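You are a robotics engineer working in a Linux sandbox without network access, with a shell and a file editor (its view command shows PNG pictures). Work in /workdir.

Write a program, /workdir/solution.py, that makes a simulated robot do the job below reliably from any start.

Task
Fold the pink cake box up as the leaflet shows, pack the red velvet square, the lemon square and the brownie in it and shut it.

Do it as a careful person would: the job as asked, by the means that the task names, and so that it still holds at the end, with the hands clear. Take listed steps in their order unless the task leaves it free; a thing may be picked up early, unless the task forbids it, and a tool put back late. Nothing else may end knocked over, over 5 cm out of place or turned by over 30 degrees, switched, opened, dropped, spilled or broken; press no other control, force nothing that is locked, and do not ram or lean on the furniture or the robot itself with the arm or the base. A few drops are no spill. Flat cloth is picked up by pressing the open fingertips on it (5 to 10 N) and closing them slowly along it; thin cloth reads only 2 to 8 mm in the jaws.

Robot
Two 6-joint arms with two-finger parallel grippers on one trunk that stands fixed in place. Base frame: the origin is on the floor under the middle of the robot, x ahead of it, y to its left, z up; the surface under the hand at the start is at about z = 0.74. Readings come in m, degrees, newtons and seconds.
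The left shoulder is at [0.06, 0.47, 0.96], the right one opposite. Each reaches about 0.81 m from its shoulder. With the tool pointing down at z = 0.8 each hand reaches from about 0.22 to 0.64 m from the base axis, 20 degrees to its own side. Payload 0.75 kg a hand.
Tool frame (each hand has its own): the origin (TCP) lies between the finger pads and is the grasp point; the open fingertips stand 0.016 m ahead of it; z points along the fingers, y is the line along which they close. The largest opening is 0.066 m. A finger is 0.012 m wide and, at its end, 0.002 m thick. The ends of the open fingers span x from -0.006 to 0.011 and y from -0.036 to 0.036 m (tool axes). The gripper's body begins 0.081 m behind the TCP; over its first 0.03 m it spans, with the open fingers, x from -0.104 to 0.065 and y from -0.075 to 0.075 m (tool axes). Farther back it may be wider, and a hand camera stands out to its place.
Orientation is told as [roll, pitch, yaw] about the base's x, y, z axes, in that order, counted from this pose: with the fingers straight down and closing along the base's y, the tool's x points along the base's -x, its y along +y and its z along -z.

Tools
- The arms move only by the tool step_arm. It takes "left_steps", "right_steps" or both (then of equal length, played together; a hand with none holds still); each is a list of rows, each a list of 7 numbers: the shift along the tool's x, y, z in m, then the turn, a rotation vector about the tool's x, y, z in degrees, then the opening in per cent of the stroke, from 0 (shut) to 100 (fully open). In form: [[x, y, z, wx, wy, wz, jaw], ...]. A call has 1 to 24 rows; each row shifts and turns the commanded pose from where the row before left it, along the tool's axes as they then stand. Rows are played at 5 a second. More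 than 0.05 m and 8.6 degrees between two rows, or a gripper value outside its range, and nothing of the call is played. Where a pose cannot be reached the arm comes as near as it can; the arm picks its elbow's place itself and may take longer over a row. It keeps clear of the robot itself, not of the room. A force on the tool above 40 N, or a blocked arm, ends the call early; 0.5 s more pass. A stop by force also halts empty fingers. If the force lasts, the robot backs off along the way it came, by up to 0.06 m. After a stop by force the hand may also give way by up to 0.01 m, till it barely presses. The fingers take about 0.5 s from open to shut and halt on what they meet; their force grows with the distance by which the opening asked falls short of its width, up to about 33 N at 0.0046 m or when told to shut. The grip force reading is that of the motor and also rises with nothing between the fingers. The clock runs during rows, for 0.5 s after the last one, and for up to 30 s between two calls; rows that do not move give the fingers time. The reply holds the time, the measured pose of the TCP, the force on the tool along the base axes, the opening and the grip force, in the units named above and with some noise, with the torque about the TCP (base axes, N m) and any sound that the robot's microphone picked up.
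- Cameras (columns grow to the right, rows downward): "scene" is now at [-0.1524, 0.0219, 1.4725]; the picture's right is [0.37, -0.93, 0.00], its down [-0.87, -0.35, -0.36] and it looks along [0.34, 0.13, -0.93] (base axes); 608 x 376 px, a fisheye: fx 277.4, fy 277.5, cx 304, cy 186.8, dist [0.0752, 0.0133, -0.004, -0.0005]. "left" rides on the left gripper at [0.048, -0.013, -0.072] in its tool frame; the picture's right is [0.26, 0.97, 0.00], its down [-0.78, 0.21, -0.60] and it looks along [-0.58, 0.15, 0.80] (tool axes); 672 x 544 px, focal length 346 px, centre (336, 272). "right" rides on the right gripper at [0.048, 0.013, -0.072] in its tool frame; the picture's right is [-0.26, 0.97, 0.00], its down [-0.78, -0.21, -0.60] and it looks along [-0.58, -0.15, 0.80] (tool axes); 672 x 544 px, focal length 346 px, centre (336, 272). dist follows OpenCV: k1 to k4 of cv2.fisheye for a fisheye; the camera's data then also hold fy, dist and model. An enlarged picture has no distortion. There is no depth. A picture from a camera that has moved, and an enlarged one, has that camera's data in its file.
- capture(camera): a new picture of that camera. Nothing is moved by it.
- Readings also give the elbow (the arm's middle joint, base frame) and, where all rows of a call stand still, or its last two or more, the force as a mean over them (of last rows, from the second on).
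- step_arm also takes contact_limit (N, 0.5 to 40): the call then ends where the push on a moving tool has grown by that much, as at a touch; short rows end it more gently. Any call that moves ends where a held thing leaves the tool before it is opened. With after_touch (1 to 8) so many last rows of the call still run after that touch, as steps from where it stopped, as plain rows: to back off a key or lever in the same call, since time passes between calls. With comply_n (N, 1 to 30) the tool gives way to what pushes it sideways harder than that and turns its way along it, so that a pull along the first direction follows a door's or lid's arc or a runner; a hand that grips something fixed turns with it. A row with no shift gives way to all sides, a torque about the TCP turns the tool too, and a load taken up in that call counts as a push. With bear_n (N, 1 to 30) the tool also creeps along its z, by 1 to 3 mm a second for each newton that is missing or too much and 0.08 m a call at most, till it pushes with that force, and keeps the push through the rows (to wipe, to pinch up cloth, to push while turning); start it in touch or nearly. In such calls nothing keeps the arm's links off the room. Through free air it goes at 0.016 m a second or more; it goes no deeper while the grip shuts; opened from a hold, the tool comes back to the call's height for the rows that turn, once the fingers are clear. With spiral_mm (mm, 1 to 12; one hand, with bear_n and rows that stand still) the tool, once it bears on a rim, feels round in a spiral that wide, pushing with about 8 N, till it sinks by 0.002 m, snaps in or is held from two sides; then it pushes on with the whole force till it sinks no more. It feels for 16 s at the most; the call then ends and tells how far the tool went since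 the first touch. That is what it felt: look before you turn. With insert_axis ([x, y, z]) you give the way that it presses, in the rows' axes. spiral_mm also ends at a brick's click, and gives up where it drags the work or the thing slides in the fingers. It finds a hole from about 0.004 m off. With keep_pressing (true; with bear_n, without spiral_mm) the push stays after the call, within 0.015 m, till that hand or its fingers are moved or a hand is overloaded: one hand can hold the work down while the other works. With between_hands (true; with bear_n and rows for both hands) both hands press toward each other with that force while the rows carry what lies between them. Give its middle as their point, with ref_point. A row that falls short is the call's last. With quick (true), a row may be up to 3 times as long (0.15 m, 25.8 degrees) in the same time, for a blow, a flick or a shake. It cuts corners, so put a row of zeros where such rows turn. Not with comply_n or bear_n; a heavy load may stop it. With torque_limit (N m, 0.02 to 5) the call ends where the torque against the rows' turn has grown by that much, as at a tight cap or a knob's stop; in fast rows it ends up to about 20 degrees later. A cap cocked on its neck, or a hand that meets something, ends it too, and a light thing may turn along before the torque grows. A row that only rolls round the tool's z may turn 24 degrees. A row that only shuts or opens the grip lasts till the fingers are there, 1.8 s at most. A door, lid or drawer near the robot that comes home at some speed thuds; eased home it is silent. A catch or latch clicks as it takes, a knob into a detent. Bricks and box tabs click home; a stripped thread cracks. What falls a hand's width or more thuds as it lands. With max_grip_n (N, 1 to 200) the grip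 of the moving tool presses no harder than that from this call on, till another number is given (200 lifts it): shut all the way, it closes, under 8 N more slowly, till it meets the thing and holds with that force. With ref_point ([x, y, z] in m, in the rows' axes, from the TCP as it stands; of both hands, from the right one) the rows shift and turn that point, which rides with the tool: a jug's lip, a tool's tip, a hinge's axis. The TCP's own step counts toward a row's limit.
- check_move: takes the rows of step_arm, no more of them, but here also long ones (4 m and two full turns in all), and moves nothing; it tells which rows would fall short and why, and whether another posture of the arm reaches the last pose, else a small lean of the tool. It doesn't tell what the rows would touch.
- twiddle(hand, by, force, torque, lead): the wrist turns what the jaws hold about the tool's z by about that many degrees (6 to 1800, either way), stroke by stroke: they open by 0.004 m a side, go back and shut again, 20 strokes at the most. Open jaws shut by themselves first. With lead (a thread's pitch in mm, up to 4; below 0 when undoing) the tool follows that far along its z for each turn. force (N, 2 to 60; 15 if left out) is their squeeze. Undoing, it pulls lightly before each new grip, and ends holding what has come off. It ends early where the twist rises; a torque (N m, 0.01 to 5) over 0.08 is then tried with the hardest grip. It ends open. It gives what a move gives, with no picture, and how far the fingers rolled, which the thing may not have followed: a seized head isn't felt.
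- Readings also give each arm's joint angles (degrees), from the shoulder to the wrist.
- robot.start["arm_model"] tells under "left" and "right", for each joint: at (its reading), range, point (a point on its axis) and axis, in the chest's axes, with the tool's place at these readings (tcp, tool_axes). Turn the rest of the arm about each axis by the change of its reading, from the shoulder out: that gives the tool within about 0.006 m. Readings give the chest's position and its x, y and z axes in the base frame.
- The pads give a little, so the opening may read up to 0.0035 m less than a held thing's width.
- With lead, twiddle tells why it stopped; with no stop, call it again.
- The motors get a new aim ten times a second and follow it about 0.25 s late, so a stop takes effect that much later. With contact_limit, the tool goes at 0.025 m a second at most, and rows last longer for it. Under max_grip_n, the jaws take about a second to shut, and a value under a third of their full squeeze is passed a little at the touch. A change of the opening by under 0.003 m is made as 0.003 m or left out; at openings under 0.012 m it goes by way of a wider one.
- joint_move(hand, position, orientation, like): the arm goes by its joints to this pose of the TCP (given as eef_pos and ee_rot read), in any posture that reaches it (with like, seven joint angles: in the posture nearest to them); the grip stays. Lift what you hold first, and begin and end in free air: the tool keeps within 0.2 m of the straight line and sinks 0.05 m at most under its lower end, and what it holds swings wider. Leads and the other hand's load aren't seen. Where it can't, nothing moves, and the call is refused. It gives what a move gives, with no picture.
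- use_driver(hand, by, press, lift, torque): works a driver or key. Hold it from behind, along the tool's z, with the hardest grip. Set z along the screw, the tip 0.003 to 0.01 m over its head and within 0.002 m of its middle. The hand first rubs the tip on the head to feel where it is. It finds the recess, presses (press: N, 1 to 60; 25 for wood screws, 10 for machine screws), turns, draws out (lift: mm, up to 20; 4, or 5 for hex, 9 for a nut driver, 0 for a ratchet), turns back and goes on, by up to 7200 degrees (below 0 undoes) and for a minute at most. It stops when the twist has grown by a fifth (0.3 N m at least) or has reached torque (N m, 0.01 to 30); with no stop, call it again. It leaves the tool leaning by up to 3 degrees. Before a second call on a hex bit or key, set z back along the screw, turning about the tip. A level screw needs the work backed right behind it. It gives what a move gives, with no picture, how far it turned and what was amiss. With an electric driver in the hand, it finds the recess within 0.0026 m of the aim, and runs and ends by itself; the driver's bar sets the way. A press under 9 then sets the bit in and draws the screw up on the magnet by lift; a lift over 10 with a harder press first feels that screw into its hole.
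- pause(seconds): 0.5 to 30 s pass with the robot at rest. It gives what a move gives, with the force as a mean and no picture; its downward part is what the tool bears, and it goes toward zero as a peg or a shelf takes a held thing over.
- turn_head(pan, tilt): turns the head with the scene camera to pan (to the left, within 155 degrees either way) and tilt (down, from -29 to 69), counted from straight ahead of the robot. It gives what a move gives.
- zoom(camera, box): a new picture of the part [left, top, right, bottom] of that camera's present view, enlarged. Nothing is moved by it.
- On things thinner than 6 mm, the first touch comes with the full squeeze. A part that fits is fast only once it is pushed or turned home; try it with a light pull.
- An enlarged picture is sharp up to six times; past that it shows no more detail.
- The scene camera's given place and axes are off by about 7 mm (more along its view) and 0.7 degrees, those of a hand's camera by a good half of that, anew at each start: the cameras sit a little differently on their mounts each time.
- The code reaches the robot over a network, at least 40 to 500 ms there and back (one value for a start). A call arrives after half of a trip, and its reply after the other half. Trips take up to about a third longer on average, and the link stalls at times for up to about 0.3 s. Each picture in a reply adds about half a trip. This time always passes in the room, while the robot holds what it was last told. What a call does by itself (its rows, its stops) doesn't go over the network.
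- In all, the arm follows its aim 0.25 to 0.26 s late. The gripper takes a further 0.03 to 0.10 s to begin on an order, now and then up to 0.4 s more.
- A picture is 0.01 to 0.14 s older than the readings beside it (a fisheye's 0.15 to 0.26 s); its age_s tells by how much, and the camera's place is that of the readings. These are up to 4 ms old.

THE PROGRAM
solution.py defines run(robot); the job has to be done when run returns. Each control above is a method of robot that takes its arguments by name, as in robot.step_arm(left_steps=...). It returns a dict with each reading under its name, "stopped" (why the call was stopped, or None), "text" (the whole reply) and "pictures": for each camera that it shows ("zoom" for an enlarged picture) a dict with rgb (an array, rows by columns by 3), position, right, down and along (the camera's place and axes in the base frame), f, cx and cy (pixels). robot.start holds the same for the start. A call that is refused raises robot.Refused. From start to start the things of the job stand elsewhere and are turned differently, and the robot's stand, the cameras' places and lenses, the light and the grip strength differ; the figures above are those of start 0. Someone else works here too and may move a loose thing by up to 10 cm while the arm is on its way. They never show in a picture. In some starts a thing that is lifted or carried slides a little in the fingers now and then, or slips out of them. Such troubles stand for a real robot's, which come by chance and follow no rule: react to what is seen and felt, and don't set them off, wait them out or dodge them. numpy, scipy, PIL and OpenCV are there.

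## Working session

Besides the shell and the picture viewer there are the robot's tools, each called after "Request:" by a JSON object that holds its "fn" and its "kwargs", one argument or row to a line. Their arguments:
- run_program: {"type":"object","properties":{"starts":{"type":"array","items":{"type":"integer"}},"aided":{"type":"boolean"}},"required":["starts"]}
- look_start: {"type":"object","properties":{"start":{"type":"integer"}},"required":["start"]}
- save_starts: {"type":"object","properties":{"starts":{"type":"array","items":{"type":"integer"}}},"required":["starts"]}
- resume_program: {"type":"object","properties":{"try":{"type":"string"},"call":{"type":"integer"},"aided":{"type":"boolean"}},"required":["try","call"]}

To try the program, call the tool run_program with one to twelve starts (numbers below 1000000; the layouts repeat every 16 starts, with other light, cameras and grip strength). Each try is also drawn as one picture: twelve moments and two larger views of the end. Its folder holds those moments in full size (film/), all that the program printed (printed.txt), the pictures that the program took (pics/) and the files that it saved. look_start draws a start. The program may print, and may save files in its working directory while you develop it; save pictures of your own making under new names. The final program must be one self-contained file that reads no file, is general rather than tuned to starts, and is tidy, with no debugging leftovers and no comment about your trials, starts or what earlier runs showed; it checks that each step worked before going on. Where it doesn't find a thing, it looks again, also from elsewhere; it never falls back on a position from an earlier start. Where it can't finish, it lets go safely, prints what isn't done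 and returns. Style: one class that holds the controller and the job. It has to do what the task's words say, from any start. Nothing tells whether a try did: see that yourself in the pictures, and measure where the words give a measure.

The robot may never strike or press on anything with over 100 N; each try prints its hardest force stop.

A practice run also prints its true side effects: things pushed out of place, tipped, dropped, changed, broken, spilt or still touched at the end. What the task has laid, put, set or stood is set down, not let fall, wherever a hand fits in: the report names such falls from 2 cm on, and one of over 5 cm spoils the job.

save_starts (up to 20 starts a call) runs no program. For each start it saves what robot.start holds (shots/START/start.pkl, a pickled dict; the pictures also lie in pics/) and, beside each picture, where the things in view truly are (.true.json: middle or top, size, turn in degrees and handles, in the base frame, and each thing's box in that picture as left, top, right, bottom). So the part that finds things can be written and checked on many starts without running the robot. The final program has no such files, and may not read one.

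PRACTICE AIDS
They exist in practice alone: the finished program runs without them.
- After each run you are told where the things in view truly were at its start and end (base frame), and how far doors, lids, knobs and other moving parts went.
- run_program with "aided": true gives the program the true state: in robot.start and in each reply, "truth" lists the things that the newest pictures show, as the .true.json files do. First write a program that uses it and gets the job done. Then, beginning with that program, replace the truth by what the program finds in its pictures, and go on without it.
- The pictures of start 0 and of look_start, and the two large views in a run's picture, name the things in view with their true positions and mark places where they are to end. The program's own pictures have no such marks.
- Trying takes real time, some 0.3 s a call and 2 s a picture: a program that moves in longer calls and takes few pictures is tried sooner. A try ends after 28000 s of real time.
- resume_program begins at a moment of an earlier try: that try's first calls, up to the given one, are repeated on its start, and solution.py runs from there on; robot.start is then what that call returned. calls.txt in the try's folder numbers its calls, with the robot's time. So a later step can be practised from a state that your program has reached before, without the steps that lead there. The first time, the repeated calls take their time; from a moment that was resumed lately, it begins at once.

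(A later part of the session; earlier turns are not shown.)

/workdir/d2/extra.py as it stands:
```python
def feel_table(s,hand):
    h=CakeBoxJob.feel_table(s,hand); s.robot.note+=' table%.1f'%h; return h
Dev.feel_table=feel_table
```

Request:
{"fn": "resume_program", "kwargs": {
  "try": "099_start3",
  "call": 590,
  "aided": true
}}

```text
start 3: the program ran to its end; ended at 1468 s after 97 calls; force stops 0; side effects: none; picture: runs/109_start3/film.png
truly, at the start (base frame, m): pink cake box middle [0.35, -0.027, 0.741], turned -76.0 degrees; red velvet square middle [0.345, 0.232, 0.755], turned 17.0 degrees; pink cake box inside top [0.354, -0.026, 0.743], turned -76.0 degrees; lemon square middle [0.465, 0.226, 0.754], turned -23.0 degrees; brownie middle [0.602, -0.301, 0.752], turned 108.0 degrees; pink cake box left back ear middle [0.39, 0.11, 0.741], turned to 0.0 degrees (shut 90.0, open 0.0); pink cake box left wall top middle [0.31, 0.138, 0.741], turned to -0.0 degrees (shut 90.0, open 0.0); pink cake box left lid wing middle [0.462, 0.121, 0.741], turned to 0.0 degrees (shut 90.0, open 0.0); pink cake box left inner wall middle [0.302, 0.168, 0.741], turned to -0.0 degrees (shut 90.0, open 0.0); pink cake box left outer wall middle [0.317, 0.106, 0.741], turned to -0.0 degrees (shut 90.0, open 0.0); pink cake box right front ear middle [0.31, -0.165, 0.741], turned to -0.0 degrees (shut 90.0, open 0.0); pink cake box right outer wall middle [0.383, -0.161, 0.741], turned to 0.0 degrees (shut 90.0, open 0.0); pink cake box right wall top middle [0.391, -0.192, 0.741], turned to -0.0 degrees (shut 90.0, open 0.0); pink cake box front wall middle [0.279, -0.045, 0.741], turned to 0.0 degrees (shut 90.0, open 0.0); pink cake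 box right inner wall middle [0.398, -0.223, 0.741], turned to -0.0 degrees (shut 90.0, open 0.0); pink cake box right back ear middle [0.449, -0.131, 0.741], turned to 0.0 degrees (shut 90.0, open 0.0)
truly, at the end (base frame, m): pink cake box middle [0.307, -0.003, 0.741], turned -69.0 degrees; push pop lid middle [0.43, 0.373, 0.754], turned -90.0 degrees; swirl-topped sponge middle [0.437, 0.472, 0.766], turned -90.0 degrees; butter cube middle [0.315, -0.533, 0.757], turned -85.0 degrees; push pop lid middle [0.52, 0.373, 0.754], turned -90.0 degrees; butter plate middle [0.315, -0.56, 0.744], turned -90.0 degrees; flat-topped sponge middle [0.437, 0.548, 0.761], turned -90.0 degrees; sponge board middle [0.475, 0.51, 0.744], turned -90.0 degrees; butter cube middle [0.315, -0.587, 0.757], turned -94.0 degrees; creaming paddle middle [0.445, -0.56, 0.786], turned 0.0 degrees; pink cake box right wall top middle [0.345, -0.101, 0.8], turned to 81.4 degrees (shut 90.0, open 0.0); pink cake box right front ear middle [0.321, -0.11, 0.769], turned to 89.3 degrees (shut 90.0, open 0.0); pink cake box left wall top middle [0.27, 0.096, 0.8], turned to 82.6 degrees (shut 90.0, open 0.0); pink cake box right outer wall middle [0.346, -0.104, 0.771], turned to 89.6 degrees (shut 90.0, open 0.0); pink cake box right inner wall middle [0.343, -0.098, 0.772], turned to 97.9 degrees (shut 90.0, open 0.0); pink cake box left outer wall middle [0.269, 0.099, 0.771], turned to 89.6 degrees (shut 90.0, open 0.0)
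truly, parts that move: pink cake box left back ear turns from 90 (shut) to 0 (open) degrees: 0 at the start, 0 to 89.3 on the way, 89.3 at the end; pink cake box left wall top turns from 90 (shut) to 0 (open) degrees: -0 at the start, -0 to 82.6 on the way, 82.6 at the end; pink cake box left lid wing turns from 90 (shut) to 0 (open) degrees: 0 at the start, 0 to 172 on the way, 99.5 at the end; pink cake box left inner wall turns from 90 (shut) to 0 (open) degrees: -0 at the start, -0 to 96.6 on the way, 96.6 at the end; pink cake box left outer wall turns from 90 (shut) to 0 (open) degrees: -0 at the start, -0 to 89.6 on the way, 89.6 at the end; pink cake box right front ear turns from 90 (shut) to 0 (open) degrees: -0 at the start, -0 to 89.3 on the way, 89.3 at the end; pink cake box right outer wall turns from 90 (shut) to 0 (open) degrees: 0 at the start, 0 to 89.6 on the way, 89.6 at the end; pink cake box right wall top turns from 90 (shut) to 0 (open) degrees: -0 at the start, -0 to 81.4 on the way, 81.4 at the end
#591 pack_cake r | lid0? Lfe89? Rt84? | -11,1,0 
     red 3,-4,0 (1,-6,-0)
   L1572.0  | Li97 B68 fl52 Ri98 Rt81 | d-1,0,0 t0 l-1,1,-3 F8,-14,-6 o1
   L1574.0  | | d-1,2,-1 t0 l2,-1,-1 F-6,14,3 o1
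   L1575.0  | | d-1,2,-1 t0 l2,0,3 F0,0,-7 o1
#606 gather_cake l |  | -12,3,-0 
     red 3,-4,0 (1,-3,0) | lem 6,46,-6 (4,47,-4) | bro 5,-64,5 (5,-64,8)
   L1572.0  | Rfe89 | d-1,0,0 t0 r2,-2,-1 F8,13,-2 o0
   L1574.0  | | d0,2,1 t0 r3,-2,4 F-7,-14,2 o0
   L1575.0  | | d0,2,1 t0 r2,-2,4 F0,-2,-7 o0
#618 gather_cake b |  | -11,5,1 
     red 3,-4,0 (3,-3,0) | lem 6,47,-6 (5,45,0) | bro 6,-54,6 (5,-54,7)
   L1572.0  | | d-1,0,0 t0 r-1,0,-1 F8,15,-5 o0
   L1574.0  | | d-2,-3,0 t0 r3,-1,5 F-8,-14,2 o0
   L1575.0  | | d-2,-3,0 t0 r3,-1,3 F0,-2,-7 o0
#630 gather_cake b |  | -11,2,1 
     red 4,-3,1 (1,-4,1) | lem 6,46,-5 (4,47,-6) | bro 7,-51,6 (6,-51,5)
#653 tuck_wings | B89? fl49? Lw102 Rw105? | -8,5,2 
   down  | lid6 Lw100 B91 fl64 Rw103 | d-46,-5,19 t0 l1,0,-8 F11,-9,-3 o0
#659 shut_lid | lid32? fl-18? | -23,11,17 ERR[33.9 11.1 -5.9] m86
#660 shut_lid | B94? lid-2? fl65? | -55,0,23 
     side view: lid 10 flap 77 (1.5)
#674 shut_lid STOP#667(lost) | lid77? fl103? Rfe89 | -59,-2,21 
     side view: lid 89 flap 90 (91.5)
#684 press_lid | lid105? fl90? | -59,-1,21 
     side view: lid 90 flap 87 (91.5)
end #687 sim 1468s real 221s cpu 14s
```

```bash
cd /workdir && wc -l src/*.py && ls runs | tail -5
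```

```text
  377 src/p1_head.py
  288 src/p2_arm.py
  254 src/p3_eyes.py
  439 src/p4_fold.py
  218 src/p5_cakes.py
  167 src/p6_job.py
 1743 total
105_start7
106_start7
107_start7
108_start7
109_start3
```

```bash
cd /workdir && cat b.sh && cat src/p1_head.py
```

```text
#!/bin/bash
# b.sh 'python lines of run(robot)': dev build; no argument: clean build
cd /workdir; cat src/p*.py > clean.py; python3 -m py_compile clean.py || exit 1
if [ -z "$1" ]; then cp clean.py solution.py; else (cat clean.py d2/hook.py; [ -f d2/extra.py ] && cat d2/extra.py; echo "def run(robot):"; echo "$1" | sed 's/^/    /') > solution.py; python3 -m py_compile solution.py; fi
"""Fold a roll-end cake box from its flat blank, pack three cake squares in it and shut it.

Frames. The base frame is in metres. The box frame is in millimetres: its origin is under the
middle of the box's floor, u points toward the lid, v to the left and z up. Hand motions are
written for the left hand in the box frame and are mirrored in v for the right hand.
A hinge angle is 0 when flat and 90 when its panel stands as in the finished box.
"""
import re
from collections import namedtuple
from types import SimpleNamespace

import cv2
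import numpy as np
from scipy.spatial.transform import Rotation

BOTH = ('left', 'right')
SIDE = {'left': 1, 'right': -1}
OTHER = {'left': 'right', 'right': 'left'}
U, V, UP = np.eye(3)
ZERO = np.zeros(3)

TABLE = 0.74                            # m
CARD = 2.8                              # mm, thickness of the board
WORK_PLACE = np.array([0.37, 0., 0.])   # x, y (m) and heading (rad) at which the box is folded
EAR_IN = 42                             # degrees; from there on the side wall pushes an ear home
LOCKED_SIDE = {'front ear': 89, 'back ear': 89, 'outer': 90, 'top': 84, 'inner': 96}

STROKE = 66.                            # mm, widest opening of the jaws
TIP = np.array([0.0022, 0., 0.016])     # middle of the fingertips' ends, from the TCP
POINT_DOWN = np.diag([-1., 1., -1.])    # tool axes at roll = pitch = yaw = 0
JOINTS = [0, 1, 3, 4, 5, 6]             # those of the seven readings that move
STIFFNESS = np.array([70., 200., 260., 12., 40., 10.])              # N m / rad
FRICTION = np.radians([0.14, 0.9, 0.37, 0.14, 0.2, 0.15])           # lag of each joint
SAG = np.radians([0, 2.66, 1.45, 4.5, 2.6, 0])                      # for a metre of the weight's lever
# Spread of an arm's unknowns: joint offsets, tip offset, base offset, bending under its weight.
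ARM_SPREAD = np.r_[np.radians([1, 1, 1, 2, 2, 3]), [0.003] * 3, [0.001] * 3, np.radians([1, 2, 5, 5])]

# Boxes that hold the open gripper: lowest and highest corner, from the fingertips (mm, tool axes).
GRIPPER = np.array([[(-12, -44, -22), (10, 44, 0)], [(-30, -62, -97), (27, 62, -35)],
                    [(-38, -75, -123), (22, 75, -97)], [(22, -24, -115), (66, 24, -92)],
                    [(-122, -22, -162), (-40, 22, -113)]])
PLATFORM_EDGE = np.array([(.18, y, .83) for y in np.arange(-.6, .6, .01)])

# Where the hands' cameras view the flat blank from: u, v, z (mm), roll, pitch and spin (degrees).
SURVEY = [(-30, 130, 120, -10, 10, 0), (-30, 140, 80, -15, 20, -55), (0, 130, 100, -35, 15, -30),
          (20, 120, 90, -45, 0, 0), (-30, 110, 90, -40, -10, 30), (-50, 120, 110, -20, 0, 60),
          (-60, 120, 70, -10, 10, 20), (-60, 120, 100, -30, -15, -40)]

# A waypoint: middle of the fingertips (mm), tool axes, opening (mm), force (N) and moment (N m).
Way = namedtuple('Way', 'p R jaw force moment', defaults=(0., ZERO, ZERO))
Panel = namedtuple('Panel', 'parent pivot axis shape')
Camera = namedtuple('Camera', 'p R f centre')

# A cake square: its height (mm), its top's colour as a multiple of the table's, how far the tints
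# of that colour may be off, and its slot in the box (left, right or middle).
Cake = namedtuple('Cake', 'height colour spread slot')
CAKES = {'lemon square': Cake(28, (1.57, 1.3, .29), (.4, .15, .45), 1),
         'brownie': Cake(25, (.51, .31, .21), (.45, .17, .22), -1),
         'red velvet square': Cake(30, (1.6, 1.47, 1.27), (.27, .08, .07), 0)}
CAKE_HALF = 23.                         # mm, half a square's side


class Trouble(Exception):
    """A step can't go on as planned."""


def sind(a):
    return np.sin(np.radians(a))


def cosd(a):
    return np.cos(np.radians(a))


def unit(v):
    return np.asarray(v, float) / np.linalg.norm(v)


def expm(w):
    return cv2.Rodrigues(np.asarray(w, float))[0]


def logm(R):
    return Rotation.from_matrix(R).as_rotvec()


def turn(axis, degrees):
    return expm(np.asarray(axis) * np.radians(degrees))


def nearest_rotation(M):
    u, _, vt = np.linalg.svd(M)
    return u @ vt


def from_rpy(angles):
    return Rotation.from_euler('xyz', angles, degrees=True).as_matrix() @ POINT_DOWN


def to_rpy(R):
    return Rotation.from_matrix(R @ POINT_DOWN).as_euler('xyz', degrees=True)


def frame(z, y):
    """Tool axes with the fingers along z, closing as nearly as may be along y."""
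    z = unit(z)
    y = unit(y - z * np.dot(y, z))
    return np.column_stack([np.cross(y, z), y, z])


def leaning(du, dv, x=None, y=None):
    """Tool axes with the wrist leaning off the vertical by du and dv degrees, and one more axis given."""
    tilt = np.hypot(du, dv) + 1e-9
    z = -np.array([du * sind(tilt) / tilt, dv * sind(tilt) / tilt, cosd(tilt)])
    return frame(z, np.cross(z, x) if y is None else y)


def pinhole(picture):
    axes = nearest_rotation(np.column_stack([picture['right'], picture['down'], picture['along']]))
    return Camera(np.array(picture['position']), axes, picture['f'], np.array([picture['cx'], picture['cy']]))


def rays(cam, uv):
    return np.dstack([(uv - cam.centre) / cam.f, np.ones(uv.shape[:2])]) @ cam.R.T


def project(cam, X):
    """Pixels of the points X in a pinhole camera."""
    Y = (X - cam.p) @ cam.R
    return cam.centre + cam.f * Y[..., :2] / np.maximum(Y[..., 2:], 1e-3)


def sample(image, uv):
    uv = (uv - .5).astype('f4')
    return cv2.remap(image, uv[..., 0], uv[..., 1], cv2.INTER_LINEAR, borderMode=cv2.BORDER_REPLICATE)


def blur(image, sigma):
    return cv2.GaussianBlur(np.asarray(image, 'f4'), (0, 0), sigma)


def disc(size):
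    return cv2.getStructuringElement(cv2.MORPH_ELLIPSE, (size, size))


def arc(u, v, radius, angles):
    return [(u + radius * cosd(a), v + radius * sind(a)) for a in angles]


def blank_panels():
    """The panels of the flat blank, each after the one it hangs on."""
    def whole(half):
        return half + [(u, -v) for u, v in half[::-1] if v]

    panels = {
        'base': (None, (0, 0), V, whole([(-44, 108), (44, 108)])),
        'front': ('base', (-44, 0), V, whole(arc(-102, 0, 11, range(0, 91, 30)) + [(-102, 105), (-44, 105)])),
        'back': ('base', (44, 0), -V, whole([(44, 105), (102, 105)])),
        'lid': ('back', (102, 0), -V, whole([(102, 97.2), (186.2, 97.2)])),
        'flap': ('lid', (186.2, 0), -V, whole([(186.2, 92)] + arc(216.3, 70.5, 21.5, range(90, -1, -18))))}
    ear = [(47.2, 105), (47.2, 140.5), (50.8, 144), (84.3, 144), (99.3, 119), (99.3, 105)]
    wing = [(104.6, 97.2), (105.7, 106), (109.3, 115), (122.3, 131), (141, 145), (162.8, 145), (178.8, 97.2)]
    for side, g in SIDE.items():
        for name, parent, shape in [
                ('front ear', 'front', [(-u, v) for u, v in ear[::-1]]),
                ('back ear', 'back', ear),
                ('wing', 'lid', wing),
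                ('outer', 'base', [(-45.3, 108), (-45.3, 166), (45.3, 166), (45.3, 108)]),
                ('top', side + ' outer', [(-41.6, 166), (-41.6, 173), (41.6, 173), (41.6, 166)]),
                ('inner', side + ' top', [(-41.6, 173), (-38.6, 227.6), (38.6, 227.6), (41.6, 173)])]:
            panels[f'{side} {name}'] = (parent, (0, g * shape[0][1]), g * U, [(u, g * v) for u, v in shape][::g])
    return {name: Panel(parent, np.array([*pivot, CARD / 2]), axis, np.array(shape, float))
            for name, (parent, pivot, axis, shape) in panels.items()}


PANELS = blank_panels()
HINGES = list(PANELS)[1:]


def panel_poses(angles):
    """For each panel the rotation and shift that take it from the flat blank to the box frame."""
    poses = {'base': (np.eye(3), ZERO)}
    for name in HINGES:
        panel = PANELS[name]
        R, t = poses[panel.parent]
        Q = turn(panel.axis, angles.get(name, 0))
        poses[name] = (R @ Q, t + R @ (panel.pivot - Q @ panel.pivot))
    return poses


def side_point(outer, top, inner, r, gap=0.):
    """The point on the left inner wall's lower face that lies r mm from its crease, and the wall's normal."""
    R, t = panel_poses({'left outer': outer, 'left top': top, 'left inner': inner})['left inner']
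    return R @ [0, 173 + r, -gap] + t, R[:, 2]


def blank_map():
    """A map of the flat blank, two cells a millimetre, that holds each panel's number plus one."""
    cells = np.zeros((1000, 1000), 'u1')
    for k, panel in enumerate(PANELS.values()):
        cv2.fillPoly(cells, [np.int32((panel.shape[:, ::-1] * 2 + 499.5) * 16)], k + 1, shift=4)
    return cells


BLANK_MAP = blank_map()


def panel_at(P):
    cell = np.clip(P[..., :2] * 2 + 500, 0, 999).astype(int)
    return BLANK_MAP[cell[..., 0], cell[..., 1]].astype(int) - 1


def cut_edges():
    """Points along the blank's cut edges, with their outward normals, lengths and panels."""
    rows = []
    for k, panel in enumerate(PANELS.values()):
        for a, b in zip(panel.shape, np.roll(panel.shape, -1, 0)):
            length = np.linalg.norm(b - a)
            count = int(length / 4) + 1
            normal = np.array([a[1] - b[1], b[0] - a[0]]) / length
            for j in range(count):
                p = a + (b - a) * (j + .5) / count
                if panel_at(p + normal) < 0:
                    rows.append([*p, CARD / 2, *normal, 0, length / count, k])
    rows = np.array(rows)
    return SimpleNamespace(p=rows[:, :3], normal=rows[:, 3:6], length=rows[:, 6], panel=rows[:, 7].astype(int))


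CUTS = cut_edges()


def draw_card(cam, angles, shape):
    """The box at half the picture's size: 1 on its pink faces, 0 beside it and on its cut edges."""
    poses = panel_poses(angles).values()
    image = np.zeros(np.multiply(shape, 4), 'u1')
    for (R, t), panel in zip(poses, PANELS.values()):
        flat = panel.shape @ R.T[:2] + t
        uv = project(cam, np.vstack([flat, flat + CARD * R[:, 2]]))
        cv2.fillConvexPoly(image, cv2.convexHull(np.int32((uv * 2 - .5) * 16)), 255, shift=4)
    image = cv2.resize(image, shape[::-1], interpolation=cv2.INTER_AREA).astype('f4') / 255
    R, t = map(np.array, zip(*poses))
    X = np.einsum('nij,nj->ni', R[CUTS.panel], CUTS.p) + t[CUTS.panel]
    distance = np.linalg.norm(cam.p - X, axis=1)
    ray = (cam.p - X) / distance[:, None]
    facing = np.einsum('nij,nj,ni->n', R[CUTS.panel], CUTS.normal, ray)
    area = facing * CUTS.length * CARD * (cam.f / distance / 2) ** 2
    X, ray, area = X[area > 0], ray[area > 0], area[area > 0]
    start, way = (X - t[:, None]) @ R, ray @ R
    reach = (CARD / 2 - start[..., 2]) / (way[..., 2] + 1e-9)
    hidden = ((reach > 1) & (panel_at(start + reach[..., None] * way) == np.arange(len(R))[:, None])).any(0)
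    cell, part = np.divmod(np.clip(project(cam, X[~hidden]) / 2 - .5, 0, np.subtract(shape[::-1], 2)), 1)
    for corner in ((0, 0), (0, 1), (1, 0), (1, 1)):
        col, row = (cell.astype(int) + corner).T
        np.subtract.at(image, (row, col), area[~hidden] * np.abs(1 - part - corner).prod(1))
    return image


def halved(image):
    return cv2.resize(np.float32(image), (image.shape[1] // 2, image.shape[0] // 2), interpolation=cv2.INTER_AREA)


def pinkness(rgb):
    """At half size: how pink each pixel is, whatever its shade, and where no black arm is in the way."""
    smooth = blur(rgb, .8)
    r, g, b = smooth.transpose(2, 0, 1)
    excess = (r - g * np.percentile((r / (g + 1))[g > 50], 30)) * (b > .55 * g)
    level = np.percentile(excess, 95)
    around = np.maximum(cv2.dilate(excess, disc(5)), cv2.morphologyEx(excess, cv2.MORPH_CLOSE, disc(11)))
    pink = np.clip((excess / np.maximum(around, .45 * level) - .15) / .7, 0, 1)
    black = cv2.morphologyEx(np.uint8(smooth.max(2) < .42 * np.percentile(r, 60)), cv2.MORPH_OPEN, disc(11))
    return halved(pink), 1 - halved(cv2.dilate(black, disc(13)))


def table_grid(spacing, height=0.):
    """Points of the base frame, so many mm apart and above the table, over the part that the job uses."""
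    x, y = np.mgrid[160:700:spacing, -520:460:spacing]
    return np.dstack([x, y, np.full(x.shape, height)]) / 1000 + UP * TABLE


def tints(rgb):
    """Brightness and two colour ratios, on a log scale."""
    r, g, b = np.moveaxis(np.log(np.minimum(rgb, 255) + 12.), -1, 0)
    return np.stack([g, r - g, g - b], -1)


def likeness(rgb, colour, spread):
    return np.exp(-.5 * (((tints(rgb) - tints(colour)) / spread) ** 2).sum(-1)).astype('f4')


def in_picture(uv, image):
    return ((uv > 0) & (uv < image.shape[1::-1])).all(-1)


def table_colour(cam, rgb):
    """The colour of the table before the robot: of what isn't dark there, the less red part."""
    cells = table_grid(4)
    uv = project(cam, cells)
    pixels = sample(rgb, uv)[in_picture(uv, rgb) & (np.abs(cells - (.43, -.07, 0))[..., :2] < (.19, .35)).all(-1)]
    pixels = pixels[pixels[:, 1] > .6 * np.percentile(pixels[:, 1], 75)]
    ratio = pixels[:, 0] / pixels[:, 1]
    return np.median(pixels[ratio < 1.05 * np.percentile(ratio, 25)], 0)


def cake_outline(pose, z, half=CAKE_HALF):
    """Points of the base frame round a square, z mm above the table, for one pose or many."""
    pose = np.asarray(pose)[..., None]
    points = np.outer(1j ** np.arange(4), half + 1j * np.linspace(-16, 16, 5)).ravel() / 1000
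    points = pose[..., 0, :] + 1j * pose[..., 1, :] + np.exp(1j * pose[..., 2, :]) * points
    return np.stack(np.broadcast_arrays(points.real, points.imag, TABLE + z / 1000), -1)


def fit_cake(cake, cam, rgb, pose, floor):
    """The pose, near the given one, at which a cake's top and outline show clearly; else None."""
    top = floor + cake.height
    middle = sample(rgb, project(cam, cake_outline(pose * [1, 1, 0], top, 0)[None]))
    alike = likeness(rgb, np.median(middle[0], 0), cake.spread)
    for steps in ([.003, .003, .1], [.0006, .0006, .02]):
        poses = pose + np.mgrid[-8:9, -8:9, -8:9].reshape(3, -1).T * steps
        edge = cake_outline(poses, top)
        facing = ((cake_outline(poses, top, CAKE_HALF + 1) - edge) * (cam.p - edge)).sum(-1) > 0
        scores = []
        for margin in (1.5, 3.5, 6):
            inner = project(cam, cake_outline(poses, top, CAKE_HALF - margin))
            outer = project(cam, cake_outline(poses, top - facing * cake.height, CAKE_HALF + margin))
            scores.append((sample(alike, inner) - sample(alike, outer)).mean(1))
        best = np.sum(scores, 0).argmax()
        pose = poses[best]
    if scores[-1][best] > .62 and in_picture(outer[best], rgb).all():
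        return pose


def descend(model, view, x, prior, spread, steps, blurs):
    """Gauss-Newton, from coarse to fine, on the difference between model(x) and the view's pinkness."""
    for sigma in blurs:
        def residuals(x):
            return blur((model(x) - view.pink) * view.weight, sigma)[::2, ::2].ravel()

        r, h = residuals(x), steps * sigma / 1.5
        J = np.array([residuals(x + e * h) - r for e in np.eye(len(x))]).T / h
        used = np.abs(J).sum(1) > 1e-5
        J = J[used]
        for k in range(3):
            r = (residuals(x) if k else r)[used]
            weighted = J.T * (6 / sigma / (1 + (r / .4) ** 2))
            x = x - np.linalg.solve(weighted @ J + np.diag(spread ** -2.), weighted @ r + (x - prior) / spread ** 2)
    return x


def fit_edges(guess, X, along, out, contrast, reaches, spread):
    """Move a camera until the edge points X fall on the steps that contrast() finds across them."""
    def moved(x):
        return guess._replace(p=guess.p + x[:3], R=expm(x[3:]) @ guess.R)

    x, stay, index = np.zeros(6), np.diag(np.array(spread) ** -2.), np.arange(len(X))
    for reach in reaches:
        cam = moved(x)
        uv = project(cam, X)
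        normal = (project(cam, X + along * 1e-4) - uv)[:, ::-1] * [-1, 1]
        normal /= np.linalg.norm(normal, axis=1, keepdims=True) + 1e-12
        normal *= np.sign(((project(cam, X + out * 1e-3) - uv) * normal).sum(1, keepdims=True))
        offsets = np.arange(-reach - 1, reach + 1.1, .5)
        steps = contrast(uv[:, None] + normal[:, None] * offsets[:, None])
        offsets = offsets[2:-2]
        k = np.clip((steps * np.exp(-.5 * (offsets / reach) ** 2)).argmax(1), 1, len(offsets) - 2)
        before, peak, after = (steps[index, k + j] for j in (-1, 0, 1))
        shift = offsets[k] + np.clip(.25 * (before - after) / np.minimum(before - 2 * peak + after, -1e-3), -.5, .5)
        found = (peak > 15) & ((X - cam.p) @ cam.R[:, 2] > .03)
        J = np.column_stack([((project(moved(x + e * 1e-5), X) - uv) * normal).sum(1) / 1e-5 for e in np.eye(6)])
        dx, scale = np.zeros(6), max(reach / 5, .6)
        for _ in range(6):
            weighted = J.T * (found / (scale ** 2 + (shift - J @ dx) ** 2))
            dx = np.linalg.solve(weighted @ J + stay, weighted @ shift - stay @ x)
        x = x + dx
    return SimpleNamespace(cam=moved(x), found=found.sum(), matched=(found & (np.abs(shift - J @ dx) < 1.5)).sum(),
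                           covariance=2 * np.linalg.inv(weighted @ J + stay))
```

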